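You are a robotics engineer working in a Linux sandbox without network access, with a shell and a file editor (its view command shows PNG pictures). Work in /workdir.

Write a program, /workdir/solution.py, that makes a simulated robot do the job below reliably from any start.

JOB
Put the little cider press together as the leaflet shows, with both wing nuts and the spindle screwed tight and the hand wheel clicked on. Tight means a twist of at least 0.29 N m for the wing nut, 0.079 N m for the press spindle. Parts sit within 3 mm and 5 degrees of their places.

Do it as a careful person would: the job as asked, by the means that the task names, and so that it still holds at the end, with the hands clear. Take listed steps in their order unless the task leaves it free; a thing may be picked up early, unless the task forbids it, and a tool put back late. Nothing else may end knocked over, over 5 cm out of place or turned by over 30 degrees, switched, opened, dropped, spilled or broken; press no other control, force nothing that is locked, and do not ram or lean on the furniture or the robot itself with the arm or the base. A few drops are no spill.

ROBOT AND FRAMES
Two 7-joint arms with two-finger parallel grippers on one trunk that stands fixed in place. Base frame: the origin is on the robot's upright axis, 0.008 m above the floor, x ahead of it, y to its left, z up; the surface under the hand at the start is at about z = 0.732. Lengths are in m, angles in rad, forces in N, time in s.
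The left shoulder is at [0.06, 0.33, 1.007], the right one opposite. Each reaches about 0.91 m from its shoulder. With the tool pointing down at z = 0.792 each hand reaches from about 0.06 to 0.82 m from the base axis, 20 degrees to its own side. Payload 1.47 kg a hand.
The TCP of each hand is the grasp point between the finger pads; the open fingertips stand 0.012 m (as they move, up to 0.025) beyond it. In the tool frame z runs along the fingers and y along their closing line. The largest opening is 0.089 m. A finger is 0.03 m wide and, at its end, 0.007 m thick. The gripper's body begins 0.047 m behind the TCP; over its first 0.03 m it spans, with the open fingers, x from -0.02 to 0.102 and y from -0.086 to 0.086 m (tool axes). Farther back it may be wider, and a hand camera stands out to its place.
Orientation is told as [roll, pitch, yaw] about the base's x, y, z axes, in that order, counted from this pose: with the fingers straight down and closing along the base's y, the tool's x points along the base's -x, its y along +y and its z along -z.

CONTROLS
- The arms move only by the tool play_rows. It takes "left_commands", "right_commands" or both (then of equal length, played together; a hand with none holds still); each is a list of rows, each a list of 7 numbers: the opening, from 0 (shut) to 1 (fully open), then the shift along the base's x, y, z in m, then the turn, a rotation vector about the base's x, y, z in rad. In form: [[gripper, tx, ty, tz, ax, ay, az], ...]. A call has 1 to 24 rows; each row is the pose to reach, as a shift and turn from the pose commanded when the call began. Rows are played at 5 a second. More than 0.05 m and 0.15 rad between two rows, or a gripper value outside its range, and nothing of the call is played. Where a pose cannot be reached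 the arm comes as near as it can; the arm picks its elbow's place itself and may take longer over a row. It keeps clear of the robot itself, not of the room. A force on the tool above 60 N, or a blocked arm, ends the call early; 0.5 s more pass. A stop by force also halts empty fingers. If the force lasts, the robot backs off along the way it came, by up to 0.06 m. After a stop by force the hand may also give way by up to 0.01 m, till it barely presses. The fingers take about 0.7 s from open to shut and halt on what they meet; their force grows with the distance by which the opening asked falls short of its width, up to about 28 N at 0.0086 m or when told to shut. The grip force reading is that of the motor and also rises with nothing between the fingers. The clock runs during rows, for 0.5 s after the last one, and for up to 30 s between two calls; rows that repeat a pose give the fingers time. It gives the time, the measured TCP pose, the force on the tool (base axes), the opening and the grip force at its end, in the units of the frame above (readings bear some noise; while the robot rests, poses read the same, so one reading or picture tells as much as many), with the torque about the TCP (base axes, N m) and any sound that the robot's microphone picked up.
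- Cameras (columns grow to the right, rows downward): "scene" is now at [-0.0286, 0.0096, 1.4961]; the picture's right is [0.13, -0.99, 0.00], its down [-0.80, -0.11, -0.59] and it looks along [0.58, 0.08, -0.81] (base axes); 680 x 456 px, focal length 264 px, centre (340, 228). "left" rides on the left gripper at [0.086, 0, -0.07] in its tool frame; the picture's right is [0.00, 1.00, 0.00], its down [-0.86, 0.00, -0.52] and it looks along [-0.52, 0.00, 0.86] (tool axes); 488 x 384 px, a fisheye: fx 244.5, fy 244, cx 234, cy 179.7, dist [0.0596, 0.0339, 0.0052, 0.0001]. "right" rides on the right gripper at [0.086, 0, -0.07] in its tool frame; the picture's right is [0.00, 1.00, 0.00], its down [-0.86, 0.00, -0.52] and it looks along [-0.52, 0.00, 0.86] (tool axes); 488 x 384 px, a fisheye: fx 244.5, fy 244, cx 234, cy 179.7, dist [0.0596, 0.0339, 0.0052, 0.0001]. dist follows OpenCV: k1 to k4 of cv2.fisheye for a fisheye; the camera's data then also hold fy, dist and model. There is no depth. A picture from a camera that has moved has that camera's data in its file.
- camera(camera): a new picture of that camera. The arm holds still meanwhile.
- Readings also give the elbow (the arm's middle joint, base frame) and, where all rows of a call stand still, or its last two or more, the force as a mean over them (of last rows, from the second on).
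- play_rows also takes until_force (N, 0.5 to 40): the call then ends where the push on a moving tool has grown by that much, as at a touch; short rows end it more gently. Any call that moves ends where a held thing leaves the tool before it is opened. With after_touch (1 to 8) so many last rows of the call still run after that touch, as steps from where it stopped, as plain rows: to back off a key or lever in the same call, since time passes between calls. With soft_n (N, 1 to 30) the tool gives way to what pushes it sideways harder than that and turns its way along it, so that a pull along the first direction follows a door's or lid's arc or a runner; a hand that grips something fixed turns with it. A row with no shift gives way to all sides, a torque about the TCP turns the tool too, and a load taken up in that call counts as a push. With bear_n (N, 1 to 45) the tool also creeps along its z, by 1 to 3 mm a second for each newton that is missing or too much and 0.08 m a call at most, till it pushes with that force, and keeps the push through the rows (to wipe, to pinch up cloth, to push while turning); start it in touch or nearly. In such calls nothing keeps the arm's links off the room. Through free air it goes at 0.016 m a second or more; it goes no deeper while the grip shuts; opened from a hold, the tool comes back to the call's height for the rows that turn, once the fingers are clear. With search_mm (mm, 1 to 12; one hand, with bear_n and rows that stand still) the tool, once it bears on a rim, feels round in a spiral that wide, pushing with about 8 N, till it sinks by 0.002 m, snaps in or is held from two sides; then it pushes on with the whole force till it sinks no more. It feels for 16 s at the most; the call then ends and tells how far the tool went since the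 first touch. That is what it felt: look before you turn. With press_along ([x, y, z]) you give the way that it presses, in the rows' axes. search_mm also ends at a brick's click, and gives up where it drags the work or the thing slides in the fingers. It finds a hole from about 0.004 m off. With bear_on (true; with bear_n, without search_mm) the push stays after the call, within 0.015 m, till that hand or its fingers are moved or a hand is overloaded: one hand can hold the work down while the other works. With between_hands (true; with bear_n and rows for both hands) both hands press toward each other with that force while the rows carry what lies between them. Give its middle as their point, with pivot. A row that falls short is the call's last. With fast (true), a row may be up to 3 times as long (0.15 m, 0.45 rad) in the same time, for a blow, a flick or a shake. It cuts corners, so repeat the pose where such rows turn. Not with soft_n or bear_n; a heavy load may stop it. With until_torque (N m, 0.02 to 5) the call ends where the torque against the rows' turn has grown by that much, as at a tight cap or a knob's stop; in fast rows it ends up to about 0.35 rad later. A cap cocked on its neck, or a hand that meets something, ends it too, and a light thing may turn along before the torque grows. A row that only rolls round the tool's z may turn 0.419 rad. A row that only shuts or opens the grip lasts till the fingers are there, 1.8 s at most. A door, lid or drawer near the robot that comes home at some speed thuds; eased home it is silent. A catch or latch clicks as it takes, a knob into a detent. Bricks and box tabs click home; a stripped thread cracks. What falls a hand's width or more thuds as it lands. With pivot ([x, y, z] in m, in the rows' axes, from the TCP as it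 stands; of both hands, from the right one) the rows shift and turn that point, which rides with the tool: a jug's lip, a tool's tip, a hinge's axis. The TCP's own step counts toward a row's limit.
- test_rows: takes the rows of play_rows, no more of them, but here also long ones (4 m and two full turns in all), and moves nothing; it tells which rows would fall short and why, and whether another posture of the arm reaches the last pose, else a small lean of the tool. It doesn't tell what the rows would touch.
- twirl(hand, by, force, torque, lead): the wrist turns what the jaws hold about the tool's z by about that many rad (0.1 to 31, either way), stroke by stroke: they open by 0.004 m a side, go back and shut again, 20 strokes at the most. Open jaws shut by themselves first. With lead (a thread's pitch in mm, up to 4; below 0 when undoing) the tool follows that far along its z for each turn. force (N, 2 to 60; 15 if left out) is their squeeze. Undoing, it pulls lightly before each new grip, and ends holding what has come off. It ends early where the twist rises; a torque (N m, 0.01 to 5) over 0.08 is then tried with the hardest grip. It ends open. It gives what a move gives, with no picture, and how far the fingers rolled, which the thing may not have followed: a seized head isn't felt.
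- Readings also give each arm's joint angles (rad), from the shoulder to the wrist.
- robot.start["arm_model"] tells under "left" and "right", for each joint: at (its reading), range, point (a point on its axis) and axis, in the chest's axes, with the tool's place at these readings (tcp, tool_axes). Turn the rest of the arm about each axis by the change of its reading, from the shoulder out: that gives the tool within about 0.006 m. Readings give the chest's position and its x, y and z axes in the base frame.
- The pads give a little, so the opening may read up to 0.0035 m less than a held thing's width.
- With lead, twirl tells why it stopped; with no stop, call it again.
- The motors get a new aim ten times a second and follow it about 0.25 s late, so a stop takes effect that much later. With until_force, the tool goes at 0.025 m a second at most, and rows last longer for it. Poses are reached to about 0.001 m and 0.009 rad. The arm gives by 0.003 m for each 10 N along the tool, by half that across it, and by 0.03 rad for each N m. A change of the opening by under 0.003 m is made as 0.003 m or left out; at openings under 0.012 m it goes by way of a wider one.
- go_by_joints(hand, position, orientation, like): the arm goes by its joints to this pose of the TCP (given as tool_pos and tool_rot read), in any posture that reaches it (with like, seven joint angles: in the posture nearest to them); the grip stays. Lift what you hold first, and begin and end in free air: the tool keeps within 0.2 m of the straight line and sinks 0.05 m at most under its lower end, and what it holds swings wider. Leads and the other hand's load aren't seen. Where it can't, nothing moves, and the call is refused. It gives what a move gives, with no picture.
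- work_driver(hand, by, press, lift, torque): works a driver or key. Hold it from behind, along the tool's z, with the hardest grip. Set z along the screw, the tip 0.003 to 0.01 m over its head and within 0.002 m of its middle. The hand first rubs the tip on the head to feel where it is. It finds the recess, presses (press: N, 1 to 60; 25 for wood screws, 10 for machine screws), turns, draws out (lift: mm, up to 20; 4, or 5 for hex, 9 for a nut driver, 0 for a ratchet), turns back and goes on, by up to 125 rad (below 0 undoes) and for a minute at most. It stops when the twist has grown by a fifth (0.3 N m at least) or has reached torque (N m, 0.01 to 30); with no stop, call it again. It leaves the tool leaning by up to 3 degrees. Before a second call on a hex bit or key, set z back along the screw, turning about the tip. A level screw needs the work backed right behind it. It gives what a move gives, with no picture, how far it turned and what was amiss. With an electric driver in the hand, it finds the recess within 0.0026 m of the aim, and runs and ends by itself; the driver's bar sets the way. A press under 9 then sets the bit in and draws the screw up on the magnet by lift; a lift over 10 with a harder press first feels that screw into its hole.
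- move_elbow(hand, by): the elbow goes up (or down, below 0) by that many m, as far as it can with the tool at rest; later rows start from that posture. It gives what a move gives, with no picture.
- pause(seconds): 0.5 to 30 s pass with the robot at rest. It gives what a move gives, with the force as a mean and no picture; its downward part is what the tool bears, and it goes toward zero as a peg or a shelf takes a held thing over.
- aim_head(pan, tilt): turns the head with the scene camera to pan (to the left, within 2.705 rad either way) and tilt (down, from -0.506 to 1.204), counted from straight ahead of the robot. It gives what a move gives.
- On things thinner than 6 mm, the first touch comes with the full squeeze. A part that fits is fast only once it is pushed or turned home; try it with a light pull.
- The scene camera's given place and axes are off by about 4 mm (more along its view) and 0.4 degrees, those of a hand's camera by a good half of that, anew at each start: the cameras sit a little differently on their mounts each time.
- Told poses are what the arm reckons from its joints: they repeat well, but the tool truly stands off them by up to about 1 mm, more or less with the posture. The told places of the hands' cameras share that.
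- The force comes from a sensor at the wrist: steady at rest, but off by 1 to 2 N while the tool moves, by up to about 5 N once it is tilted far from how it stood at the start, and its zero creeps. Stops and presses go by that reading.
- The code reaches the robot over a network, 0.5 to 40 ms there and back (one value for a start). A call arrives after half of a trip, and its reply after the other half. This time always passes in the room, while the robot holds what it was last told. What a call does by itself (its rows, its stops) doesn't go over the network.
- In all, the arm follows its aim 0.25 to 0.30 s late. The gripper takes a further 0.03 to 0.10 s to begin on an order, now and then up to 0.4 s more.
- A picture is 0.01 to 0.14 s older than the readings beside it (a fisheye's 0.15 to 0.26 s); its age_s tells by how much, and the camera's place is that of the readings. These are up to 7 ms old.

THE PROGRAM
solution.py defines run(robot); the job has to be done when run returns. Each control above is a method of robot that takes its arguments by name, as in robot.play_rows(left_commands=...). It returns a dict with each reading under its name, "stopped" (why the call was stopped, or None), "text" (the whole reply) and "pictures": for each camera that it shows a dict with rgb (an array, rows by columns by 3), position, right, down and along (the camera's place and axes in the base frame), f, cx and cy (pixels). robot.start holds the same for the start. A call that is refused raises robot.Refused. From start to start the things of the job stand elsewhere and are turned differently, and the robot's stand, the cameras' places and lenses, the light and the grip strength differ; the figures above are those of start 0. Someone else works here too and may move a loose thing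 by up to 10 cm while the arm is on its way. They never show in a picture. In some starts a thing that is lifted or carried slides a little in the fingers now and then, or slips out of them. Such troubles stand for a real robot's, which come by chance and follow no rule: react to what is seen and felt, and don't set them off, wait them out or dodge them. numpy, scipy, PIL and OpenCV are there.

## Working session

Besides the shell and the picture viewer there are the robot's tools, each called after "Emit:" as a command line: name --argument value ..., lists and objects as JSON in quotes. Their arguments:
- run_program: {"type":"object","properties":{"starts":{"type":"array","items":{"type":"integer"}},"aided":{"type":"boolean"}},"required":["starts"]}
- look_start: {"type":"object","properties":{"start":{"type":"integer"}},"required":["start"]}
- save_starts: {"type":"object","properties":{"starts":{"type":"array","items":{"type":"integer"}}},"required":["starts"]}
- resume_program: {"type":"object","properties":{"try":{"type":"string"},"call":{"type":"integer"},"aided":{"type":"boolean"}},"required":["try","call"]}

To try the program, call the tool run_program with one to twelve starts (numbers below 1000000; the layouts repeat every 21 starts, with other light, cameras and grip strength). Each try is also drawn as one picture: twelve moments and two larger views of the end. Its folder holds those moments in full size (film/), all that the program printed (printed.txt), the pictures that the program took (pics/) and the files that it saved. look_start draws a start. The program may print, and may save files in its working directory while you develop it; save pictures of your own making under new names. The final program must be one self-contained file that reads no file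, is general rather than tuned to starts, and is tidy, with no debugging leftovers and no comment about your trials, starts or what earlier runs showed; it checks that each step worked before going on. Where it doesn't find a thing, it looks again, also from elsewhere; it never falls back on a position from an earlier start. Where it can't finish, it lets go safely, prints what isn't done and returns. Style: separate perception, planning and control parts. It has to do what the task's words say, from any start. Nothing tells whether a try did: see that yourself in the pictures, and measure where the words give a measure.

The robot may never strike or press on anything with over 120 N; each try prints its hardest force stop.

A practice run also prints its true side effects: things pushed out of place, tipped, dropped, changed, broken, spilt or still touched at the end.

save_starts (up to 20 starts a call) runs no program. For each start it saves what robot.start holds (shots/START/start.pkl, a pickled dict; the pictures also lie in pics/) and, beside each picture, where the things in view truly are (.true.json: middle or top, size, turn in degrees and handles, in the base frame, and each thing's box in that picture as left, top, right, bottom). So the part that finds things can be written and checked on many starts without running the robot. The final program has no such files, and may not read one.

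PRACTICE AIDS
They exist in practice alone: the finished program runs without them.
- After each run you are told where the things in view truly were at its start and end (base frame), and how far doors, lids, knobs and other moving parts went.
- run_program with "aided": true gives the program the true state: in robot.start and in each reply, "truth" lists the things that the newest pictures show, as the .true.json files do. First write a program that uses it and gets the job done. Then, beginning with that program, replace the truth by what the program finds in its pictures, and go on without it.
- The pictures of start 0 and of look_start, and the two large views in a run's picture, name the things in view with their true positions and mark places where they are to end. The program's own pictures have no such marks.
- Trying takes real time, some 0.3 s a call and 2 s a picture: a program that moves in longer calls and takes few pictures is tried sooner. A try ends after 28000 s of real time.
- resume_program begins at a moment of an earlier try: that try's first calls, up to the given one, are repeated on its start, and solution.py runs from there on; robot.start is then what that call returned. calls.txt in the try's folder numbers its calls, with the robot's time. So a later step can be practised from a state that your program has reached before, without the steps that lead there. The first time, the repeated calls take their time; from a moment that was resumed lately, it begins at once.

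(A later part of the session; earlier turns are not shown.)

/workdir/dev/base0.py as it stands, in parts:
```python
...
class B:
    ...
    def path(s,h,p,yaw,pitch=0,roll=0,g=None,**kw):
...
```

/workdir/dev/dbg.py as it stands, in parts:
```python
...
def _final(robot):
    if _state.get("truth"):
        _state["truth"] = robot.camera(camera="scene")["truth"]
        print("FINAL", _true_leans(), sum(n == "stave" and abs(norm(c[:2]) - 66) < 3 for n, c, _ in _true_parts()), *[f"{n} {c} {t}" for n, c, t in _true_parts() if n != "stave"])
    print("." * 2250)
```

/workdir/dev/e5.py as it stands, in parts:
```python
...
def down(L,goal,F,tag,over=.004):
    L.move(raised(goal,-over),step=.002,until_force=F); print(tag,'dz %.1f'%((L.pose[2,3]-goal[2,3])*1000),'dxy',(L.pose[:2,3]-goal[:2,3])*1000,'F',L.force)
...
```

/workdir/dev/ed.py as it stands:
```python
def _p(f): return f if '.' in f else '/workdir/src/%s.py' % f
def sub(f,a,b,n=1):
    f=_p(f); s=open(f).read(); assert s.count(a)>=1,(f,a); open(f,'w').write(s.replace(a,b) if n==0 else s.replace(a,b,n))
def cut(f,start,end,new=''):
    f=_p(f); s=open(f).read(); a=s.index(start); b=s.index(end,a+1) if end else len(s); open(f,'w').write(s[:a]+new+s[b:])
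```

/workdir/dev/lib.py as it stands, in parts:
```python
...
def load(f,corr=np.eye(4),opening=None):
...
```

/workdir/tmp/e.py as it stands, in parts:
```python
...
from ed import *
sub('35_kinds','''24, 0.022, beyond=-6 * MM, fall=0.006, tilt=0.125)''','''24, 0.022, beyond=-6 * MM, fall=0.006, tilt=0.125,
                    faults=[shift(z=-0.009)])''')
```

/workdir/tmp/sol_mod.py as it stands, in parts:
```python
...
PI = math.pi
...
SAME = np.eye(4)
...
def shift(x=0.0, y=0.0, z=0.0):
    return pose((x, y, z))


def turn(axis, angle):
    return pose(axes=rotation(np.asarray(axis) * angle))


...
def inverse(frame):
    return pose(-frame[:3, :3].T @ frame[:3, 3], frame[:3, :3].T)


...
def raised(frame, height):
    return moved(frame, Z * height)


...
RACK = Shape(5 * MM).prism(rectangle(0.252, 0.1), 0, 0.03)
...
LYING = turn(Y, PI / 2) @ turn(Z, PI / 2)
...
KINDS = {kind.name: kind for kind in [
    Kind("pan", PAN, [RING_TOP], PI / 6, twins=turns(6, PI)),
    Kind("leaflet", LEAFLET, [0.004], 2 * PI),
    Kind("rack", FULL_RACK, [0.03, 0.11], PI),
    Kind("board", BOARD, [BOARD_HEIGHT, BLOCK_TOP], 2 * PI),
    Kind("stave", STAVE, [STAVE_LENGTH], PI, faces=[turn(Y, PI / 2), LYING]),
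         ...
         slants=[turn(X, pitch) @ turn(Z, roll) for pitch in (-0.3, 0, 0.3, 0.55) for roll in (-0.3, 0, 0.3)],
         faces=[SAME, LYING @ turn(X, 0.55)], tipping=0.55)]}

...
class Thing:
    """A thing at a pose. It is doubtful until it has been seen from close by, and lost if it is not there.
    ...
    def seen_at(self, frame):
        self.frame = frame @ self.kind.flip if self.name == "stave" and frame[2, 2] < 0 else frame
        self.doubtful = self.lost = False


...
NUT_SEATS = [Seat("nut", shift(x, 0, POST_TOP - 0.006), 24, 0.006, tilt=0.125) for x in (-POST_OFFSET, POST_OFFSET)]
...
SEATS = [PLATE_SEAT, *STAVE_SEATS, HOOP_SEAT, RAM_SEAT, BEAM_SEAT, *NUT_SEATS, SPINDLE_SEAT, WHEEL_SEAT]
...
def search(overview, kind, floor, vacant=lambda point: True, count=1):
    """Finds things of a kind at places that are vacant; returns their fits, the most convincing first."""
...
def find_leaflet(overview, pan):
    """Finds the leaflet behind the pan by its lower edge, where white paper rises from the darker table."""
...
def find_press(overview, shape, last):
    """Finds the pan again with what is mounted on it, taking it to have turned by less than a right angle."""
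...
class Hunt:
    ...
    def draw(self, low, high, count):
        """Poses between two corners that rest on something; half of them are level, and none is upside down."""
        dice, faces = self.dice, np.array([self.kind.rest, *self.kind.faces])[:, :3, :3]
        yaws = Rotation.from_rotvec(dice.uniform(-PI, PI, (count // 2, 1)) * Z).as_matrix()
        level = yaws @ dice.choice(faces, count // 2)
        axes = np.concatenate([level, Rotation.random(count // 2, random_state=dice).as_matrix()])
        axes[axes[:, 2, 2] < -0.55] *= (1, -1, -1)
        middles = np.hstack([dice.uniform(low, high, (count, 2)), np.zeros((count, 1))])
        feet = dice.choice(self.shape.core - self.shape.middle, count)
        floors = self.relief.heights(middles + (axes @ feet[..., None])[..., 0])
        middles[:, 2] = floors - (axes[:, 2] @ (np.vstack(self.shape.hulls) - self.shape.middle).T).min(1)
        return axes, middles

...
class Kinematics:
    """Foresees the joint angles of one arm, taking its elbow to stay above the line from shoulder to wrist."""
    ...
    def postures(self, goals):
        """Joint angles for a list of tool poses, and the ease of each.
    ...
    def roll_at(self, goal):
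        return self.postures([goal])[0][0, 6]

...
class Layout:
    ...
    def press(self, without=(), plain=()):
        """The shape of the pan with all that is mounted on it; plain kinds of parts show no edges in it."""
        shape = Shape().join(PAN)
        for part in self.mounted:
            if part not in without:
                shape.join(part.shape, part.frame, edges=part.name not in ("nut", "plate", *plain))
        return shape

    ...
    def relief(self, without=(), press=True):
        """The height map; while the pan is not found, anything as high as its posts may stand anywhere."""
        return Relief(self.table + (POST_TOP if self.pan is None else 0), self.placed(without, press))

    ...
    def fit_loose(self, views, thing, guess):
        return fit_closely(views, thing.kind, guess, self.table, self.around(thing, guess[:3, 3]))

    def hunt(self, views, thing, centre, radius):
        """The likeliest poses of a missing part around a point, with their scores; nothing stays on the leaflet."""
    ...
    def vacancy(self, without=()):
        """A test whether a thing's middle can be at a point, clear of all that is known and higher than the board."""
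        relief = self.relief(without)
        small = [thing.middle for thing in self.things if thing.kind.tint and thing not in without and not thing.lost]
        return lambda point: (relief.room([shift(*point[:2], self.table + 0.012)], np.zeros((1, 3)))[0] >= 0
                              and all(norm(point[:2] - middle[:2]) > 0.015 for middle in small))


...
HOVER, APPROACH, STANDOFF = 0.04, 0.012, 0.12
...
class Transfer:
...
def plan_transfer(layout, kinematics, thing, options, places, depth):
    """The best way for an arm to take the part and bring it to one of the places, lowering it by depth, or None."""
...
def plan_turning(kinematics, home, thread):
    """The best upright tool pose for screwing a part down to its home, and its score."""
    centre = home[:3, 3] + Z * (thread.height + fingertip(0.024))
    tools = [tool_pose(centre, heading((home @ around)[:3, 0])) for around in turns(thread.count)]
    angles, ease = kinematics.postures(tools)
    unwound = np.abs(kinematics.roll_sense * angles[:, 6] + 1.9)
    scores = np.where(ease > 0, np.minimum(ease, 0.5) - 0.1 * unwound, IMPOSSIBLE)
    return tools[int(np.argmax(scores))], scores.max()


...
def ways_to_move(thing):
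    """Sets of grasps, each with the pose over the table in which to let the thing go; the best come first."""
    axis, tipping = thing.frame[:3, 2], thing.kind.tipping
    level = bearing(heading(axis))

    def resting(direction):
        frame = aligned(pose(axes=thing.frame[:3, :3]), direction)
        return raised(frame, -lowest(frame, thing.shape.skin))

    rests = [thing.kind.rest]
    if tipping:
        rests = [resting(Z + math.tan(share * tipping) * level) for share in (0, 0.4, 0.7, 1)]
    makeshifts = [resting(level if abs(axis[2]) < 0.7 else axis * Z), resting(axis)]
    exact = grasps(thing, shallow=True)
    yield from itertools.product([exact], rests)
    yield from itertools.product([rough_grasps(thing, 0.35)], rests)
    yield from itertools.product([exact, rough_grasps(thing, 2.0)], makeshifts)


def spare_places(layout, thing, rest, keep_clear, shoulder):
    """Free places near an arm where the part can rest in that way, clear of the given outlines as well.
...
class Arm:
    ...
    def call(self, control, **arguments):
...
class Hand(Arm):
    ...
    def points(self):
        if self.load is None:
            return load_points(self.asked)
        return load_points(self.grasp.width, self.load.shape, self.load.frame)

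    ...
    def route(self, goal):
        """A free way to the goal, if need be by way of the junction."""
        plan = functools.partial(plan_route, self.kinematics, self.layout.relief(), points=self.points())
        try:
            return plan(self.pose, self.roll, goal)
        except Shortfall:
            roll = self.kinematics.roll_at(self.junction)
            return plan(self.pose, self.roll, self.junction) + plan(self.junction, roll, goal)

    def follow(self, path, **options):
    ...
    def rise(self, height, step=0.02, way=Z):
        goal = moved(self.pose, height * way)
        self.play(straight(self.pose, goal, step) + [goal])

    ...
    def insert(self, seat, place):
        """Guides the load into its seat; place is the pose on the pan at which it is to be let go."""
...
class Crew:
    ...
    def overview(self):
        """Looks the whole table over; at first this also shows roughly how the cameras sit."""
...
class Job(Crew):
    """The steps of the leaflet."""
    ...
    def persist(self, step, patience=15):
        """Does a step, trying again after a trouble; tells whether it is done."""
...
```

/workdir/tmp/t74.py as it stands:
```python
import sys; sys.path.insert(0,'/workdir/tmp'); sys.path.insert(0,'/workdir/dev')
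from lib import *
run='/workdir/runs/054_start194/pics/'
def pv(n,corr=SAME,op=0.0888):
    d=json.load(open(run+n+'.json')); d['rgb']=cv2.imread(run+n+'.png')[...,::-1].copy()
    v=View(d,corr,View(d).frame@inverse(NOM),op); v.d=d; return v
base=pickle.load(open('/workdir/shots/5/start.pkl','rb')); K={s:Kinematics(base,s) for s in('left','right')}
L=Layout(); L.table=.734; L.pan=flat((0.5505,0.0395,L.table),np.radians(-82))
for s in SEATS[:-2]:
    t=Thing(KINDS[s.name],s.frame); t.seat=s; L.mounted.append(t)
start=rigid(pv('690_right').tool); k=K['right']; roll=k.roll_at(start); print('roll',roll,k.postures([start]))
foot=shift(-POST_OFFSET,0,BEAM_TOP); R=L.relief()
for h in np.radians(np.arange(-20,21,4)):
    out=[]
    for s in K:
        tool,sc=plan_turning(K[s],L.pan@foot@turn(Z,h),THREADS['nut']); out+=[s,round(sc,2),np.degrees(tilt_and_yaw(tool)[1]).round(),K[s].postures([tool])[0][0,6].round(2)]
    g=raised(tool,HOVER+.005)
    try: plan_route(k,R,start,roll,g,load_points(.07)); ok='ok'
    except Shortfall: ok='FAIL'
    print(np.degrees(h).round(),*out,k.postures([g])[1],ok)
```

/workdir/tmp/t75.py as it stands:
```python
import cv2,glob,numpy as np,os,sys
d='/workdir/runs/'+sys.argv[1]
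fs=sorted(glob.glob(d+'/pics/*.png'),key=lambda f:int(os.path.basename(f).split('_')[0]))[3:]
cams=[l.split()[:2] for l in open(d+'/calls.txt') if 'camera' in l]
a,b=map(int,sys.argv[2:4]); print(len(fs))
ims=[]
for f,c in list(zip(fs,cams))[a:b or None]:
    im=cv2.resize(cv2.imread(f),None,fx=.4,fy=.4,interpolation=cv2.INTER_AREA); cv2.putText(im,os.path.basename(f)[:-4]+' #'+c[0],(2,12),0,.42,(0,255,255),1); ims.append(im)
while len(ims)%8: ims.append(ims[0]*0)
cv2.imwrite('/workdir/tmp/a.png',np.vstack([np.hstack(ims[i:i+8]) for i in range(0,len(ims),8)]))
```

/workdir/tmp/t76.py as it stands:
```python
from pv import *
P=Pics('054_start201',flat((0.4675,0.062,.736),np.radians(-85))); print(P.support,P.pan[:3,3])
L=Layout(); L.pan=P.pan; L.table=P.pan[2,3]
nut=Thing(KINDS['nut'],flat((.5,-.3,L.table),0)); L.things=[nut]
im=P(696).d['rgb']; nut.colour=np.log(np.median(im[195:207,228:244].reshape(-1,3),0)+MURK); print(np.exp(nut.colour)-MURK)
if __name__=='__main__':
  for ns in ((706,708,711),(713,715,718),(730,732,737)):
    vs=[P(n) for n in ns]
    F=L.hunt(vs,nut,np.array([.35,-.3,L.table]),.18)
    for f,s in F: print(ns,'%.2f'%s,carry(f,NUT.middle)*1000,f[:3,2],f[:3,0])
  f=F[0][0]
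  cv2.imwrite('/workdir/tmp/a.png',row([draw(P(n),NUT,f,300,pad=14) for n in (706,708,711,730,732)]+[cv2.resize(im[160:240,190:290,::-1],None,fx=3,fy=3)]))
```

```bash
cd /workdir && cat > tmp/e1.py <<'EOF'
import sys; sys.path.insert(0,'/workdir/dev')
from ed import *
sub('66_grasps','''    angles, ease = kinematics.postures(tools)
    unwound = np.abs(kinematics.roll_sense * angles[:, 6] + 1.9)
''','''    angles, ease = kinematics.postures(tools)
    ease = np.minimum(ease, kinematics.ease([raised(tool, HOVER + 0.02) for tool in tools]))
    unwound = np.abs(kinematics.roll_sense * angles[:, 6] + 1.9)
''')
EOF
python3 tmp/e1.py; cat dev/lib.py | head -40; sed -i 's/np.arange(-20,21,4)/np.arange(70,111,4)/' tmp/t74.py; python3 tmp/t74.py; cat src/62_routes.py src/64_layout.py
```

```text
import sys,pickle,glob,os,json,time; sys.path.insert(0,'/workdir/dev')
import build
open('/workdir/tmp/sol_mod.py','w').write(build.source()); sys.path.insert(0,'/workdir/tmp')
from sol_mod import *
from rect import tile
np.set_printoptions(precision=2,suppress=True,linewidth=170)
def rpy_pose(p,r): return pose(p,Rotation.from_euler('xyz',r).as_matrix()@np.diag([-1.,1,-1]))
NOM=pose((0.086,0,-0.07),np.array([[0,1,0],[-.8566,0,-.516],[-.516,0,.8566]]).T)
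def load(f,corr=np.eye(4),opening=None):
    d=pickle.load(open(f,'rb')); r=d.get('read',{}); tool=None; op=None; h=None
    if d.get('model')=='fisheye':
        if 'left_tool_pos' in r:
            h='left' if norm(d['position']-np.array(r['left_tool_pos']))<.13 and abs(norm(d['position']-np.array(r['left_tool_pos']))-.111)<abs(norm(d['position']-np.array(r['right_tool_pos']))-.111) else 'right'
            tool=rpy_pose(r[h+'_tool_pos'],r[h+'_tool_rot']); op=r[h+'_grip_width']
        else:
            tool=View(d).frame@inverse(NOM); op=0.0888
    v=View(d,corr,tool,op if opening is None else opening); v.d=d; v.hand=h; return v
def draw(v,shape,frame,sc=3,pad=12,gam=.65,box=None,extra=()):
    P=shape.seen_from(carry(inverse(frame),v.eye)); ok=~shape.hides(P,carry(inverse(frame),v.eye)); W=carry(frame,P); ok&=v.shows(W)
    uv=v.project(W[ok])
    H,Wd=v.rgb.shape[:2]
    if box is None: box=[int(max(0,uv[:,0].min()-pad)),int(max(0,uv[:,1].min()-pad)),int(min(Wd,uv[:,0].max()+pad)),int(min(H,uv[:,1].max()+pad))] if len(uv) else [0,0,Wd,H]
    im=(255*(v.d['rgb'][box[1]:box[3],box[0]:box[2],::-1]/255.)**gam).astype(np.uint8)
    if sc>20: sc=sc/max(im.shape[:2])
    im=cv2.resize(im,None,fx=sc,fy=sc,interpolation=cv2.INTER_CUBIC)
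    for p in (uv-box[:2]+.5)*sc-.5: cv2.circle(im,(int(round(p[0]*8)),int(round(p[1]*8))),7,(0,255,0),-1,cv2.LINE_AA,3)
    return im
def bundle(views,model,x0,sig,reaches=(6,4,3,2,2,1.5,1.5),hand=True):
    """model(x)-> (shape, [frame per view], [camera correction per view]); same sample count for all x"""
    x=np.array(x0,float); sig=np.array(sig,float); free=np.nonzero(sig>0)[0]
    def pts(x):
        sh,fr,co=model(x); out=[]
        for i,(v,f,c) in enumerate(zip(views,fr,co)):
            s=sh[i] if isinstance(sh,list) else sh
            cf=v.frame@c; e=carry(inverse(f),cf[:3,3]); P=s.seen_from(e); out.append((s,f,cf,e,P,v.project(carry(f,P),cf)))
        return out
    for reach in reaches:
        base=pts(x); obs=[]
        for v,(s,f,cf,e,P,uv) in zip(views,base):
            old=v.frame; v.frame=cf; W=carry(f,P); ok=~s.hides(P,e)
roll 1.5900019786046107 (array([[ 1.06,  0.2 ,  0.  ,  1.84, -0.93,  0.89,  1.59]]), array([0.67]))
70.0 left 0.33 168.0 0.17 right -inf -12.0 -2.15 [-0.1] FAIL
74.0 left 0.33 172.0 0.24 right -inf -8.0 -2.22 [-0.09] FAIL
78.0 left 0.34 176.0 0.31 right -inf -4.0 -2.29 [-0.09] FAIL
82.0 left 0.35 180.0 0.38 right -inf -0.0 -2.36 [-0.09] FAIL
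86.0 left 0.35 -176.0 0.45 right -inf 4.0 -2.43 [-0.09] FAIL
90.0 left 0.36 -172.0 0.52 right -inf 8.0 -2.5 [-0.09] FAIL
94.0 left 0.37 -168.0 0.59 right -inf 12.0 -2.57 [-0.09] FAIL
98.0 left 0.38 -164.0 0.65 right -inf 16.0 -2.64 [-0.09] FAIL
102.0 left 0.38 -160.0 0.72 right -inf 20.0 -2.71 [-0.09] FAIL
106.0 left 0.39 -156.0 0.79 right -inf 24.0 -2.78 [-0.09] FAIL
110.0 left 0.4 -152.0 0.86 right -inf 28.0 -2.85 [-0.09] FAIL
class Relief:
    """A height map of the things on the table, to keep the hand and its load clear of them."""

    CELL, CORNER, SIZE = 1.5 * MM, np.array([0.1, -0.8]), (660, 1140)
    MARGINS = np.array([0, 1.5, 3, 4.5, 7.5, 12, 18]) * MM

    def __init__(self, table, placed):
        self.table = table
        heights = np.full(self.SIZE, table, np.float32)
        upright, sloping = [], []
        for shape, frame in placed:
            (upright if frame[2, 2] > 0.99 else sloping).extend(carry(frame, hull) for hull in shape.hulls)
        for hull in sorted(upright, key=lambda points: points[:, 2].max()):
            cells = np.round((hull[:, :2] - self.CORNER) / self.CELL * 16).astype(np.int32)
            cv2.fillConvexPoly(heights, cv2.convexHull(cells[:, ::-1].copy()), float(hull[:, 2].max()), shift=4)
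        for hull in sloping:
            np.maximum.at(heights.ravel(), *self._roof(hull))
        kernels = itertools.cycle(cv2.getStructuringElement(kind, (3, 3)) for kind in (cv2.MORPH_RECT, cv2.MORPH_CROSS))
        layers = [heights]
        for steps in np.round(np.diff(self.MARGINS) / self.CELL).astype(int):
            for _ in range(steps):
                heights = cv2.dilate(heights, next(kernels))
            layers.append(heights)
        self.layers = np.array(layers).reshape(len(layers), -1)

    def _cells(self, places):
        cells = np.clip(np.round((places[..., :2] - self.CORNER) / self.CELL).astype(int), 0, np.array(self.SIZE) - 1)
        return cells[..., 0] * self.SIZE[1] + cells[..., 1]

    def _roof(self, hull):
        """The cells under a convex body, and the height of its upper side over each."""
        faces, (low, high) = ConvexHull(hull).equations, (hull.min(0), hull.max(0))
        first = np.floor((low[:2] - self.CORNER) / self.CELL) * self.CELL + self.CORNER
        lines = [np.arange(start, end + self.CELL, self.CELL) for start, end in zip(first, high)]
        places = np.array(list(itertools.product(*lines)))
        slack = self.CELL / 2 * np.linalg.norm(faces[:, :2], axis=1) - places @ faces[:, :2].T - faces[:, 3]
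        bounds, upward = slack / np.maximum(np.abs(faces[:, 2]), 1e-6), faces[:, 2] > 0
        roof, floor = bounds[:, upward].min(1), -bounds[:, ~upward].min(1)
        return self._cells(places[roof > floor]), np.minimum(roof[roof > floor], high[2])

    def heights(self, places):
        return self.layers[0, self._cells(places)]

    def _undercut(self):
        kernel = cv2.getStructuringElement(cv2.MORPH_ELLIPSE, (19, 19))
        return cv2.erode(self.layers[0].reshape(self.SIZE), kernel).ravel()

    def floors(self, places):
        """The least heights at which anything may lie at the places, if it reaches in under a rim."""
        return self._undercut[self._cells(places)]

    def room(self, poses, points, headroom=0.5 * MM):
        """For each pose the sideways gap between its points and all they don't clear; negative on a hit."""
        poses = np.asarray(poses, np.float32)
        places = points.astype(np.float32) @ poses[:, :3, :3].transpose(0, 2, 1) + poses[:, None, :3, 3]
        cells, heights = self._cells(places), places[..., 2] - headroom
        which, point = np.nonzero(heights < self.layers[-1][cells])
        passed = np.full(len(poses), len(self.MARGINS))
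        np.minimum.at(passed, which, np.sum(heights[which, point] >= self.layers[:, cells[which, point]], axis=0))
        return np.concatenate([[-1.0], self.MARGINS])[passed]


@functools.lru_cache(maxsize=64)
def hand_points(opening):
    """Points all over the hand, in the tool frame; they lie closest on the fingers."""
    points = []
    for index, (low, high) in enumerate(hand_boxes(opening)):
        spacing = 6 * MM if index < 8 else 11 * MM if low[2] > -0.2 else 25 * MM
        axes = [np.linspace(a, b, math.ceil((b - a) / spacing) + 1) for a, b in zip(low, high)]
        grid = np.stack(np.meshgrid(*axes), -1).reshape(-1, 3)
        points.append(grid[np.sum((grid == low) | (grid == high), axis=1) >= 2 - (grid[:, 2] == high[2])])
    return np.vstack(points)


def straight(start, end, step=0.04, angle=0.13):
    """Poses along the straight way from start to end, without the start itself."""
    twist = difference(start, end)
    count = max(1, math.ceil(max(norm(twist[:3]) / step, norm(twist[3:]) / angle)))
    return [nudged(start, twist * (i + 1) / count) for i in range(count)]


def tilt_and_yaw(frame):
    """Splits a tool's orientation into a level turn vector and the yaw that it has when hanging straight."""
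    upright = aligned(frame, -Z)
    return difference(upright, frame)[3:], heading(-upright[:3, 0])


def sweep(start, end, spin):
    """Poses from start to end, without the start, on which the tool yaws by the given angle."""
    (tilt, yaw), (last_tilt, _) = tilt_and_yaw(start), tilt_and_yaw(end)
    way = end[:3, 3] - start[:3, 3]
    count = max(1, math.ceil(max(norm(way) / 0.035, math.hypot(spin, norm(last_tilt - tilt)) / 0.125)))
    return [nudged(tool_pose(start[:3, 3], yaw + spin * t), np.concatenate([way * t, tilt + (last_tilt - tilt) * t]))
            for t in np.arange(1, count + 1) / count]


def halved(path):
    """The poses with one more halfway between each two."""
    return [frame for start, end in zip(path, path[1:]) for frame in (nudged(start, difference(start, end) / 2), end)]


def above(frame, other):
    """Tells whether two poses differ only in their height."""
    return np.abs(raised(frame, other[2, 3] - frame[2, 3]) - other).max() < 1e-4


def lowest(frame, points):
    return float((points @ frame[2, :3]).min() + frame[2, 3])


CRUISE = 0.13


def plan_route(kinematics, relief, start, roll, goal, points):
    """A way up, across and down from start to goal, on which the points keep clear of everything.

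    Where the arm can, it crosses higher than any loose thing stands.
    """
    spin = wrap(tilt_and_yaw(goal)[1] - tilt_and_yaw(start)[1])
    level = max(start[2, 3], goal[2, 3])
    cruise = relief.table + CRUISE + max(frame[2, 3] - lowest(frame, points) for frame in (start, goal))
    heights = [None, *np.arange(level, 1.25, 0.02)]
    lofty = heights if cruise < level else np.arange(cruise, 1.25, 0.02)
    for margin, headroom, choice in ((17 * MM, 18 * MM, lofty), (17 * MM, 18 * MM, heights), (4 * MM, 8 * MM, heights)):
        for height, angle in itertools.product(choice, (spin, spin - math.copysign(2 * PI, spin))):
            first, last = (frame if height is None else raised(frame, height - frame[2, 3]) for frame in (start, goal))
            across = [first] + sweep(first, last, angle)
            if relief.room(across, points, headroom).min() < margin:
                continue
            between = kinematics.within_reach(straight(start, first) + across + straight(last, goal)[:-1])
            corners = [start, *between, goal]
            path = [frame for a, b in zip(corners, corners[1:]) for frame in straight(a, b, 0.045, 0.14)]
            aside = [frame for frame in halved(path) if not (above(frame, start) or above(frame, goal))]
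            if (kinematics.follows([start] + path, roll)
                    and (not aside or relief.room(aside, points, headroom).min() >= margin)):
                return path
    raise Shortfall("no free way leads there")


class Layout:
    """What is known of the table: the pan, the parts mounted on it, and everything else."""

    def __init__(self):
        self.table = 0.742
        self.pan = None
        self.mounted = []
        self.things = []

    def named(self, name):
        return [thing for thing in self.things if thing.name == name]

    def leaning_staves(self):
        """The mounted staves that are seen to lean, or that must do so because the hoop has come in over them."""
        shove = sum((part.position[:2] for part in self.mounted if part.name == "hoop"), np.zeros(2))
        return [part for part in self.mounted if part.name == "stave"
                and (part.tilt > 0.038 or shove @ unit(part.position[:2]) < -2.6 * MM)]

    def is_hemmed_in(self, thing):
        """Tells whether a part has fallen among staves that still stand in the rack."""
        return thing.fallen and any(norm((stave.middle - thing.middle)[:2]) < 0.09
                                    for stave in self.named("stave") if not stave.fallen)

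    def press(self, without=(), plain=()):
        """The shape of the pan with all that is mounted on it; plain kinds of parts show no edges in it."""
        shape = Shape().join(PAN)
        for part in self.mounted:
            if part not in without:
                shape.join(part.shape, part.frame, edges=part.name not in ("nut", "plate", *plain))
        return shape

    def follow_pan(self, views, newcomer=None, plain=()):
        """Refits the pan in the pictures; a newcomer is the shape and pose of a part that hides some of it."""
        guess, shape = raised(self.pan, self.table - self.pan[2, 3]), self.press(plain=plain)
        if newcomer is not None:
            shape.join(newcomer[0], inverse(guess) @ newcomer[1], edges=False)
        fit = fit_press(views, shape, guess)
        if fit.support < 0.25:
            raise Surprise("the pan is not where it was")
        self.pan = fit.frame

    def follow_screw(self, views, part, foot):
        """Refits a nut or the spindle over its foot on the beam, and the pan, which may have turned along with it."""
        shape = self.press()
        if fit_press(views, shape, self.pan).support < 0.35:
            self.pan = best_of(fit_press(views, shape, self.pan @ foot @ turn(Z, -angle) @ inverse(foot))
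                               for angle in np.arange(0, 0.4, 0.03)).frame
        self.follow_pan(views)
        fit = fit_screw(views, part.shape, self.pan @ foot)
        if fit.support < 0.3:
            raise Surprise(f"the {part.name} is not where it was")
        part.frame = inverse(self.pan) @ fit.frame

    def follow_basket(self, views):
        """Finds where the hoop sits and how each mounted stave leans, as far as the pictures show it."""
        for part in reversed(self.mounted):
            if part.name in ("hoop", "stave"):
                fit = self.fit_in_seat(views, part, self.pan @ part.seat.frame)
                if fit.support > 0.3 and fit.count > 50:
                    self.note_mounted(part, fit.frame)

    def fit_in_seat(self, views, part, home, *others):
        surroundings = Shape().join(self.press([part]), self.pan, edges=False)
        return fit_seated(views, part.shape, home, surroundings, [*others, *(home @ way for way in part.seat.faults)])

    def note_mounted(self, part, frame):
        """Notes a part as standing in its seat; its height there is better known than pictures tell it."""
        frame = inverse(self.pan) @ (frame if part.name == "stave" else aligned(frame, Z))
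        part.frame = raised(frame, part.seat.frame[2, 3] - frame[2, 3])
        if part in self.things:
            self.things.remove(part)
            self.mounted.append(part)

    def note_loose(self, part):
        if part in self.mounted:
            self.mounted.remove(part)
            self.things.append(part)
            part.frame = self.pan @ part.frame

    def placed(self, without=(), press=True):
        placed = [(thing.shape, thing.frame) for thing in self.things if thing not in without and not thing.lost]
        if press and self.pan is not None:
            placed.append((self.press(), self.pan))
        return placed

    def relief(self, without=(), press=True):
        """The height map; while the pan is not found, anything as high as its posts may stand anywhere."""
        return Relief(self.table + (POST_TOP if self.pan is None else 0), self.placed(without, press))

    def around(self, thing, point=None):
        """The thing's neighbours, or those it would have at a point, as a shape that may hide a part of it."""
        shape, point = Shape(), thing.position if point is None else point
        for other, frame in self.placed([thing]):
            if norm(frame[:2, 3] - point[:2]) < 0.2:
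                shape.join(other, frame, edges=False)
        return shape

    def fit_loose(self, views, thing, guess):
        return fit_closely(views, thing.kind, guess, self.table, self.around(thing, guess[:3, 3]))

    def hunt(self, views, thing, centre, radius):
        """The likeliest poses of a missing part around a point, with their scores; nothing stays on the leaflet."""
        known, fellows = Shape(), Shape()
        for shape, frame in self.placed([thing], press=False) + [(PAN, self.pan)] + [
                (part.shape, self.pan @ part.frame) for part in self.mounted]:
            known.join(shape, frame)
            if shape is thing.shape:
                fellows.join(shape, frame)
        barred = [(leaflet.shape, raised(leaflet.frame, 1.0)) for leaflet in self.named("leaflet")]
        return Hunt(views, thing, known, fellows, Relief(self.table, self.placed([thing]) + barred)).run(centre, radius)

    def vacancy(self, without=()):
        """A test whether a thing's middle can be at a point, clear of all that is known and higher than the board."""
        relief = self.relief(without)
        small = [thing.middle for thing in self.things if thing.kind.tint and thing not in without and not thing.lost]
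        return lambda point: (relief.room([shift(*point[:2], self.table + 0.012)], np.zeros((1, 3)))[0] >= 0
                              and all(norm(point[:2] - middle[:2]) > 0.015 for middle in small))
```

```bash
cd /workdir && diff -r src tmp/src_054; sed -n '/^def fit_closely/,/^def /p' src/50_search.py; grep -n "NUT" src/30_models.py; sed -n '/def nut_shape/,/^def /p' src/30_models.py; grep -n "def fingertip" -A8 src/*.py; sed -n 1,30p src/10_geometry.py
```

```text
diff -r src/66_grasps.py tmp/src_054/66_grasps.py
227d226
<     ease = np.minimum(ease, kinematics.ease([raised(tool, HOVER + 0.02) for tool in tools]))
def fit_closely(views, kind, guess, floor, surroundings):
    """Fits a thing in close pictures, trying the ways in which a small part may be propped up."""
    for _ in range(2):
        guesses = [guess]
        if kind.tint:
            level = flat((*guess[:2, 3], floor), heading((guess @ inverse(kind.rest))[:3, 0])) @ kind.rest
            guesses += [raised(level @ twin @ slant, lift)
                        for twin in kind.twins for slant in kind.slants for lift in (0, BOARD_HEIGHT)]
        rough = [fit_resting(views, kind, frame, reaches=(9, 6, 4, 3)) for frame in guesses]
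        rough.sort(key=lambda fit: -fit.support)
        best = best_of(fit_resting(views, kind, fit.frame, 3 * MM, (3, 2, 2, 1.5)) for fit in rough[:4])
        guess, change = best.frame, norm(best.frame[:2, 3] - guess[:2, 3])
        if change < 3 * MM and best.support > 0.45:
            break
    return fit_resting(views, kind, guess, 2 * MM, (2, 1.5), kind.shape.amid(guess, surroundings))


def search(overview, kind, floor, vacant=lambda point: True, count=1):
80:    shape = Shape(1.6 * MM).cylinder(0.009, 0, NUT_HUB)
123:NUT_HUB, NUT_SPAN = 0.0124, 0.0464
128:PAN, NUT, SPINDLE, BEAM, BOARD = pan_shape(), nut_shape(), spindle_shape(), beam_shape(), board_shape()
def nut_shape():
    """Origin in the middle of the underside, z along the thread, x through both wings."""
    wing = np.array([(8.7, 2.4), (17.0, 3.7), (23.2, 14.3), (22.2, 23.1), (13.8, 23.2), (8.3, 13.9)]) * MM
    shape = Shape(1.6 * MM).cylinder(0.009, 0, NUT_HUB)
    for angle in (0, PI):
        shape.join(Shape(1.6 * MM).prism(wing, -0.002, 0.002), turn(Z, angle) @ turn(X, PI / 2))
    return shape


def spindle_shape():
src/30_models.py:8:def fingertip(opening):
src/30_models.py-9-    """How far the fingertips stand beyond the TCP; they swing out on an arc as the hand shuts."""
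src/30_models.py-10-    return -0.0303 + math.sqrt(0.055 ** 2 - (opening / 2 - 0.009) ** 2)
src/30_models.py-11-
src/30_models.py-12-
src/30_models.py-13-def hand_boxes(opening):
src/30_models.py-14-    """Boxes (low corner, high corner) in the tool frame that cover the hand; the pads come first."""
src/30_models.py-15-    half, tip = opening / 2, fingertip(opening)
src/30_models.py-16-    knuckle = 0.056 + 0.72 * half
"""Puts the little cider press together.

Sections: geometry, models of the parts, perception, planning, control, and the job itself.
Lengths are in m and angles in rad; a pose is a 4 x 4 matrix in the robot's base frame.
"""
import contextlib
import copy
import functools
import itertools
import math

import cv2
import numpy as np
from scipy import ndimage
from scipy.spatial import ConvexHull, KDTree
from scipy.spatial.transform import Rotation

MM = 0.001
PI = math.pi
X, Y, Z = np.eye(3)
SAME = np.eye(4)


class Trouble(Exception):
    """A step did not work out; whoever catches it may try again, at a cost to their patience."""

    cost = 1


class Loss(Trouble):
```

```bash
cd /workdir && sed -n 30,50p src/10_geometry.py && sed -n 13,32p src/30_models.py && sed -n '/^def fit_resting/,/^def /p' src/50_search.py && cat runs/054_start201/printed.txt | head -20; cat runs/054_start194/printed.txt | head -5
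```

```text
class Loss(Trouble):
    """The trouble that a search of the whole table has not turned up a part."""

    cost = 5


class Shortfall(Trouble):
    """The trouble that an arm does not get to where it should go."""


class Surprise(Trouble):
    """A trouble which suggests that things no longer stand as they were seen."""


# ======================================================================================
# Geometry
# ======================================================================================

def norm(v):
    return float(np.linalg.norm(v))

def hand_boxes(opening):
    """Boxes (low corner, high corner) in the tool frame that cover the hand; the pads come first."""
    half, tip = opening / 2, fingertip(opening)
    knuckle = 0.056 + 0.72 * half
    finger = [((-0.015, half, tip - 0.044), (0.015, half + 0.007, tip)),
              ((-0.009, half + 0.007, tip - 0.044), (0.009, half + 0.014, tip - 0.009)),
              ((-0.014, half + 0.002, tip - 0.06), (0.014, half + 0.02, tip - 0.038)),
              ((-0.013, half + 0.006, tip - 0.08), (0.013, knuckle, tip - 0.052))]
    boxes = []
    for (x0, y0, z0), (x1, y1, z1) in finger:
        boxes += [((x0, y0, z0), (x1, y1, z1)), ((x0, -y1, z0), (x1, -y0, z1))]
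    boxes += [((-0.022, -0.05, -0.062), (0.022, 0.05, -0.046)),
              ((-0.029, -0.053, -0.1), (0.029, 0.053, -0.062)),
              ((-0.04, -0.053, -0.18), (0.04, 0.053, -0.1)),
              ((-0.061, -0.022, -0.152), (-0.03, 0.022, -0.079)),
              ((-0.05, -0.05, -0.29), (0.05, 0.05, -0.18)),
              ((0.03, -0.008, -0.13), (0.085, 0.008, -0.085)),
              ((0.072, -0.014, -0.102), (0.111, 0.014, -0.062))]
    return np.array(boxes)

def fit_resting(views, kind, guess, slack=5 * MM, reaches=(5, 4, 3, 2, 1.5), shape=None):
    """Refines the pose of a thing at rest; a small part, or one that is not upright, may also be propped up."""
    radius = np.linalg.norm(outline_from_above(kind)[0], axis=1).max()
    spread = [slack, slack, 0.5 * MM, 0, 0, slack / radius if kind.period else 0]
    if kind.tint or angle_between(guess[:3, 2], Z) > 0.03:
        spread = [slack, slack, 0.7 * slack, 25 * slack, 25 * slack, slack / radius]
    return fit_pose(views, shape or kind.shape, guess, spread, reaches, pose(carry(guess, kind.shape.middle)))


def best_of(fits):
Trouble: the nut is not where it was.
Trouble: the nut has slipped out of the fingers.
Trouble: the nut is not to be found.
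Trouble: the nut is not to be found.
Trouble: the nut is not to be found.
Not done: mounting the nut; screwing the nut tight; mounting the spindle; screwing the spindle tight; mounting the wheel; clicking the wheel on.
Trouble: no free way leads there.
Trouble: no free way leads there.
Trouble: no free way leads there.
Trouble: no free way leads there.
Trouble: no free way leads there.
```

```bash
cd /workdir && cat > tmp/e2.py <<'EOF'
import sys; sys.path.insert(0,'/workdir/dev')
from ed import *
sub('72_hand','''        """A free way to the goal, if need be by way of the junction."""
        plan = functools.partial(plan_route, self.kinematics, self.layout.relief(), points=self.points())
        try:
            return plan(self.pose, self.roll, goal)
        except Shortfall:
            roll = self.kinematics.roll_at(self.junction)
            return plan(self.pose, self.roll, self.junction) + plan(self.junction, roll, goal)
''','''        """A free way to the goal, if need be by way of the junction; a goal with none is noted as a dead end."""
        plan = functools.partial(plan_route, self.kinematics, self.layout.relief(), points=self.points())
        with contextlib.suppress(Shortfall):
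            return plan(self.pose, self.roll, goal)
        try:
            roll = self.kinematics.roll_at(self.junction)
            return plan(self.pose, self.roll, self.junction) + plan(self.junction, roll, goal)
        except Shortfall:
            self.kinematics.dead_ends.append(goal)
            raise
''')
sub('52_hunt','''        """Poses between two corners that rest on something; half of them are level, and none is upside down."""''',
'''        """Poses between two corners that rest on something: half on a face, half tilted but not upside down."""''')
sub('52_hunt','''        level = yaws @ dice.choice(faces, count // 2)
        axes = np.concatenate([level, Rotation.random(count // 2, random_state=dice).as_matrix()])
        axes[axes[:, 2, 2] < -0.55] *= (1, -1, -1)
''','''        tilted = Rotation.random(count // 2, random_state=dice).as_matrix()
        tilted[tilted[:, 2, 2] < -0.55] *= (1, -1, -1)
        axes = np.concatenate([yaws @ dice.choice(faces, count // 2), tilted])
''')
sub('35_kinds','faces=[SAME, LYING @ turn(X, 0.55)]','faces=[SAME, LYING @ turn(X, 0.55), turn(X, PI)]')
sub('66_grasps','''    """Sets of grasps, each with the pose over the table in which to let the thing go; the best come first."""''',
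'''    """Sets of grasps, each with the pose over the table in which to let the thing go; the best come first.

    A nut that stands on its wings is only tipped so far that it comes to lie.
    """''')
sub('66_grasps','''    if tipping:
        rests = [''','''    if thing.name == "nut" and axis[2] < -0.7:
        rests = [resting(thing.frame[:3, 1] - slope * Z) for slope in (0.4, 1.0)]
    elif tipping:
        rests = [''')
EOF
python3 tmp/e2.py && python3 tmp/t76.py
```

```text
0.6771486555027111 [0.47 0.06 0.74]
[61. 35.  0.]
(706, 708, 711) 0.40 [ 430.79 -367.32  748.12] [ 0.23 -0.04 -0.97] [-0.72 -0.68 -0.14]
(706, 708, 711) 0.29 [ 433.68 -357.36  755.42] [0.08 0.75 0.66] [ 0.24 -0.66  0.71]
(706, 708, 711) 0.24 [ 418.67 -375.    743.17] [-0.51  0.5   0.7 ] [-0.86 -0.32 -0.39]
(713, 715, 718) 0.52 [ 430.23 -367.49  746.66] [ 0.15  0.13 -0.98] [0.75 0.63 0.2 ]
(713, 715, 718) 0.37 [ 432.97 -356.95  742.1 ] [-0.67 -0.34  0.67] [-0.73  0.1  -0.68]
(713, 715, 718) 0.29 [ 419.43 -366.06  739.17] [-0.74  0.14  0.66] [-0.12  0.93 -0.34]
(730, 732, 737) 0.50 [ 432.   -366.88  745.86] [-0.02 -0.13 -0.99] [-0.74 -0.66  0.11]
(730, 732, 737) 0.29 [ 432.35 -359.01  750.63] [-0.26  0.7   0.67] [-0.07  0.68 -0.73]
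(730, 732, 737) 0.25 [ 419.59 -376.43  754.16] [-0.23  0.57  0.79] [-0.56 -0.74  0.37]
```

```bash
cd /workdir && cat > tmp/t77.py <<'EOF'
from t76 import *
base=pickle.load(open('/workdir/shots/12/start.pkl','rb')); K={s:Kinematics(base,s) for s in('left','right')}
for ns in ((713,715,718),(730,732,737)):
    vs=[P(n) for n in ns]
    f,s=L.hunt(vs,nut,np.array([.431,-.367,L.table]),.03)[0]
    fit=L.fit_loose(vs,nut,f); print(ns,'%.2f %.2f'%(s,fit.support),fit.frame[:3,3]*1000,fit.frame[:3,2],fit.frame[:3,0], L.table)
nut.seen_at(fit.frame)
for i,(options,rest) in enumerate(ways_to_move(nut)):
    k=K['right']; pl=plan_transfer(L,k,nut,options,spare_places(L,nut,rest,(),k.shoulder),.01)
    print(i,len(options),pl and (pl.grasp.tool[:3,2],pl.grasp.tool[:3,3],(pl.place@inverse(nut.frame)@pl.grasp.tool)[:3,2],pl.place[:3,2],pl.place[:3,3]))
    if pl: break
pickle.dump((P.c,P.pan,nut.colour),open('/workdir/tmp/c201.pk','wb'))
EOF
python3 tmp/t77.py; ls runs/054_start201; grep -n "" runs/054_start201/calls.txt | sed -n '640,712p' | cut -c1-110 | awk 'NR%3==0'; cat runs/054_start201/*.txt | grep -i -A14 "truly" | head -60
```

```text
0.6771486555027111 [0.47 0.06 0.74]
[61. 35.  0.]
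(713, 715, 718) 0.51 0.57 [ 432.64 -367.59  759.76] [-0.04  0.05 -1.  ] [0.74 0.67 0.  ] 0.7353179072862782
(730, 732, 737) 0.50 0.45 [ 432.36 -367.46  760.1 ] [-0.01 -0.03 -1.  ] [-0.75 -0.66  0.02] 0.7353179072862782
0 96 None
1 96 (array([ 0.37, -0.42, -0.83]), array([ 0.43, -0.37,  0.76]), array([-0.12,  0.15, -0.98]), array([-0.47,  0.53, -0.71]), array([ 0.48, -0.36,  0.75]))
calls.txt
film
film.png
pics
printed.txt
solution.py
642:642 1223.1 s play_rows
645:645 1229.0 s play_rows
648:648 1236.4 s play_rows
651:651 1240.9 s camera
654:654 1249.9 s play_rows
657:657 1255.9 s play_rows
660:660 1259.5 s camera
663:663 1266.7 s camera
666:666 1274.0 s play_rows
669:669 1277.6 s camera
672:672 1284.4 s camera
675:675 1293.2 s play_rows
678:678 1295.8 s go_by_joints
681:681 1302.5 s camera
684:684 1310.0 s play_rows
687:687 1313.6 s camera
690:690 1321.5 s play_rows
693:693 1326.2 s play_rows
696:696 1331.5 s camera
699:699 1338.1 s camera
702:702 1341.6 s go_by_joints
705:705 1348.8 s play_rows
708:708 1353.2 s camera
711:711 1358.2 s play_rows
```

```bash
cd /workdir && sed -i 's/for slope in (0.4, 1.0)\]/for slope in (0.5, 0.75, 1.0, 1.5)]/' src/66_grasps.py && cat > tmp/x.py <<'EOF'
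def run(robot):
    base = _pk.load(open('/workdir/shots/12/start.pkl', 'rb'))
    c, pan, colour = _pk.load(open('/workdir/tmp/c201.pk', 'rb'))
    robot.start = {**base, **{k: v for k, v in robot.start.items() if v is not None}}
    job = Job(robot); L = job.layout; L.pan, L.table = pan, pan[2, 3]
    for s, h in job.hands.items(): h.correction = c[s]
    job.hands['left'].call('pause', seconds=.5)
    for s in SEATS[:-4]:
        t = Thing(KINDS[s.name], s.frame); t.seat = s; L.mounted.append(t)
    job.hands['right'].rise(.05)
    ov = job.overview()
    L.pan = find_press(ov, L.press(), L.pan).frame
    L.things = [Thing(KINDS["leaflet"], find_leaflet(ov, L.pan))]
    for name in ("rack", "board", "wheel", "spindle"):
        L.things.append(Thing(KINDS[name], search(ov, KINDS[name], L.table, L.vacancy())[0].frame, RACK if name == "rack" else None))
    nut = Thing(KINDS['nut'], shift(.43, -.33, .8)); nut.colour = colour; nut.lost = nut.fallen = True; L.things.append(nut)
    print(job.persist(functools.partial(job.mount, NUT_SEATS[1])))
    print(job.persist(functools.partial(job.screw_tight, NUT_SEATS[1])))
    job.persist(job.withdraw); _final(robot)
EOF
python3 dev/build.py dev/dbg.py tmp/x.py && python3 tmp/t75.py 054_start201 681 708
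```

```text
248Traceback (most recent call last):
  File "/workdir/tmp/t75.py", line 10, in <module>
    cv2.imwrite('/workdir/tmp/a.png',np.vstack([np.hstack(ims[i:i+8]) for i in range(0,len(ims),8)]))
                                     ~~~~~~~~~^^^^^^^^^^^^^^^^^^^^^^^^^^^^^^^^^^^^^^^^^^^^^^^^^^^^^^
    return _nx.concatenate(arrs, 0, dtype=dtype, casting=casting)
           ~~~~~~~~~~~~~~~^^^^^^^^^^^^^^^^^^^^^^^^^^^^^^^^^^^^^^^
ValueError: need at least one array to concatenate
```

View /workdir/tmp/a.png

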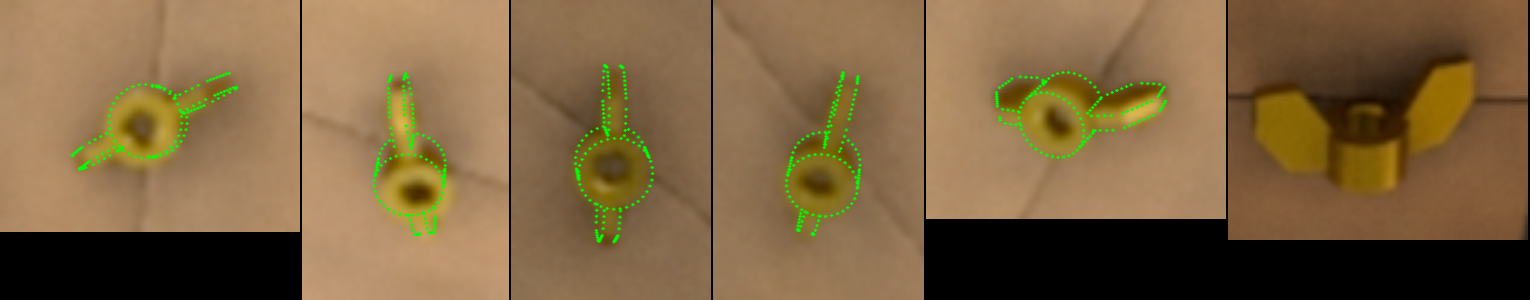

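Emit:
resume_program --try "054_start201" --call 708

```text
start 201: the program ran to its end; ended at 2044 s after 321 calls; force stops 0; side effects: none; picture: runs/055_start201/film.png
truly, at the start (base frame, m): press pan middle [0.683, 0.095, 0.842], turned -83.0 degrees; oak stave middle [0.688, 0.487, 0.796], turned -81.0 degrees; oak stave middle [0.743, 0.495, 0.796], turned -81.0 degrees; oak stave middle [0.695, 0.445, 0.796], turned -81.0 degrees; oak stave middle [0.75, 0.454, 0.796], turned -81.0 degrees; oak stave middle [0.701, 0.404, 0.796], turned -81.0 degrees; oak stave middle [0.757, 0.413, 0.796], turned -81.0 degrees; oak stave middle [0.708, 0.362, 0.796], turned -81.0 degrees; oak stave middle [0.763, 0.371, 0.796], turned -81.0 degrees; oak stave middle [0.715, 0.321, 0.796], turned -81.0 degrees; oak stave middle [0.77, 0.33, 0.796], turned -81.0 degrees; oak stave middle [0.721, 0.279, 0.796], turned -81.0 degrees; oak stave middle [0.777, 0.288, 0.796], turned -81.0 degrees; drain plate middle [0.475, 0.541, 0.746], turned -10.0 degrees; basket hoop middle [0.557, 0.365, 0.747], turned -78.0 degrees; press ram middle [0.715, -0.108, 0.795], turned -76.0 degrees
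truly, at the end (base frame, m): press pan middle [0.456, 0.061, 0.842], turned -85.0 degrees; oak stave middle [0.456, -0.003, 0.816], turned -101.0 degrees; oak stave middle [0.403, 0.073, 0.816], turned -10.0 degrees; oak stave middle [0.446, 0.123, 0.816], turned -71.0 degrees; oak stave middle [0.425, 0.011, 0.816], turned -131.0 degrees; oak stave middle [0.48, 0.127, 0.816], turned -101.0 degrees; oak stave middle [0.518, 0.019, 0.816], turned 140.0 degrees; oak stave middle [0.489, 0.0, 0.816], turned 110.0 degrees; oak stave middle [0.53, 0.083, 0.816], turned 19.0 degrees; oak stave middle [0.417, 0.104, 0.816], turned -40.0 degrees; oak stave middle [0.406, 0.039, 0.816], turned -161.0 degrees; oak stave middle [0.51, 0.111, 0.816], turned -130.0 degrees; oak stave middle [0.533, 0.05, 0.816], turned -10.0 degrees; basket hoop middle [0.468, 0.062, 0.859], turned -87.0 degrees; press ram middle [0.468, 0.062, 0.831], turned -72.0 degrees; press crossbar middle [0.467, 0.061, 0.925], turned -85.0 degrees
9 736. ] d [ 0.1 -0.4  0.2] [0.  0.  0.1]
   fit_press  v0318r v0320r sup 0.54 n 1908 at [467.2  60.9 735.8] d [ 0.1 -0.4  0.5] [0.  0.  0.1]
   fit_screw  v0318r v0320r sup 0.61 n 285 at [475.7 -42.8 933.3] d [-0.7 -0.1 -1.5] [-0.6 -0.1 76.7]
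True
..........................................................................................................................................................................................................................................................................................................................................................................................................................................................................................................................................................................................................................................................................................................................................................................................................................................................................................................................................................................................................................................................................................................................................................................................................................................................................................................................................................................................................................................................................................................................................................................................................................................................................................................................................................................................................................................................................................................................................................................................................................................................................................................................................................................................................................................................................................................................................
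```

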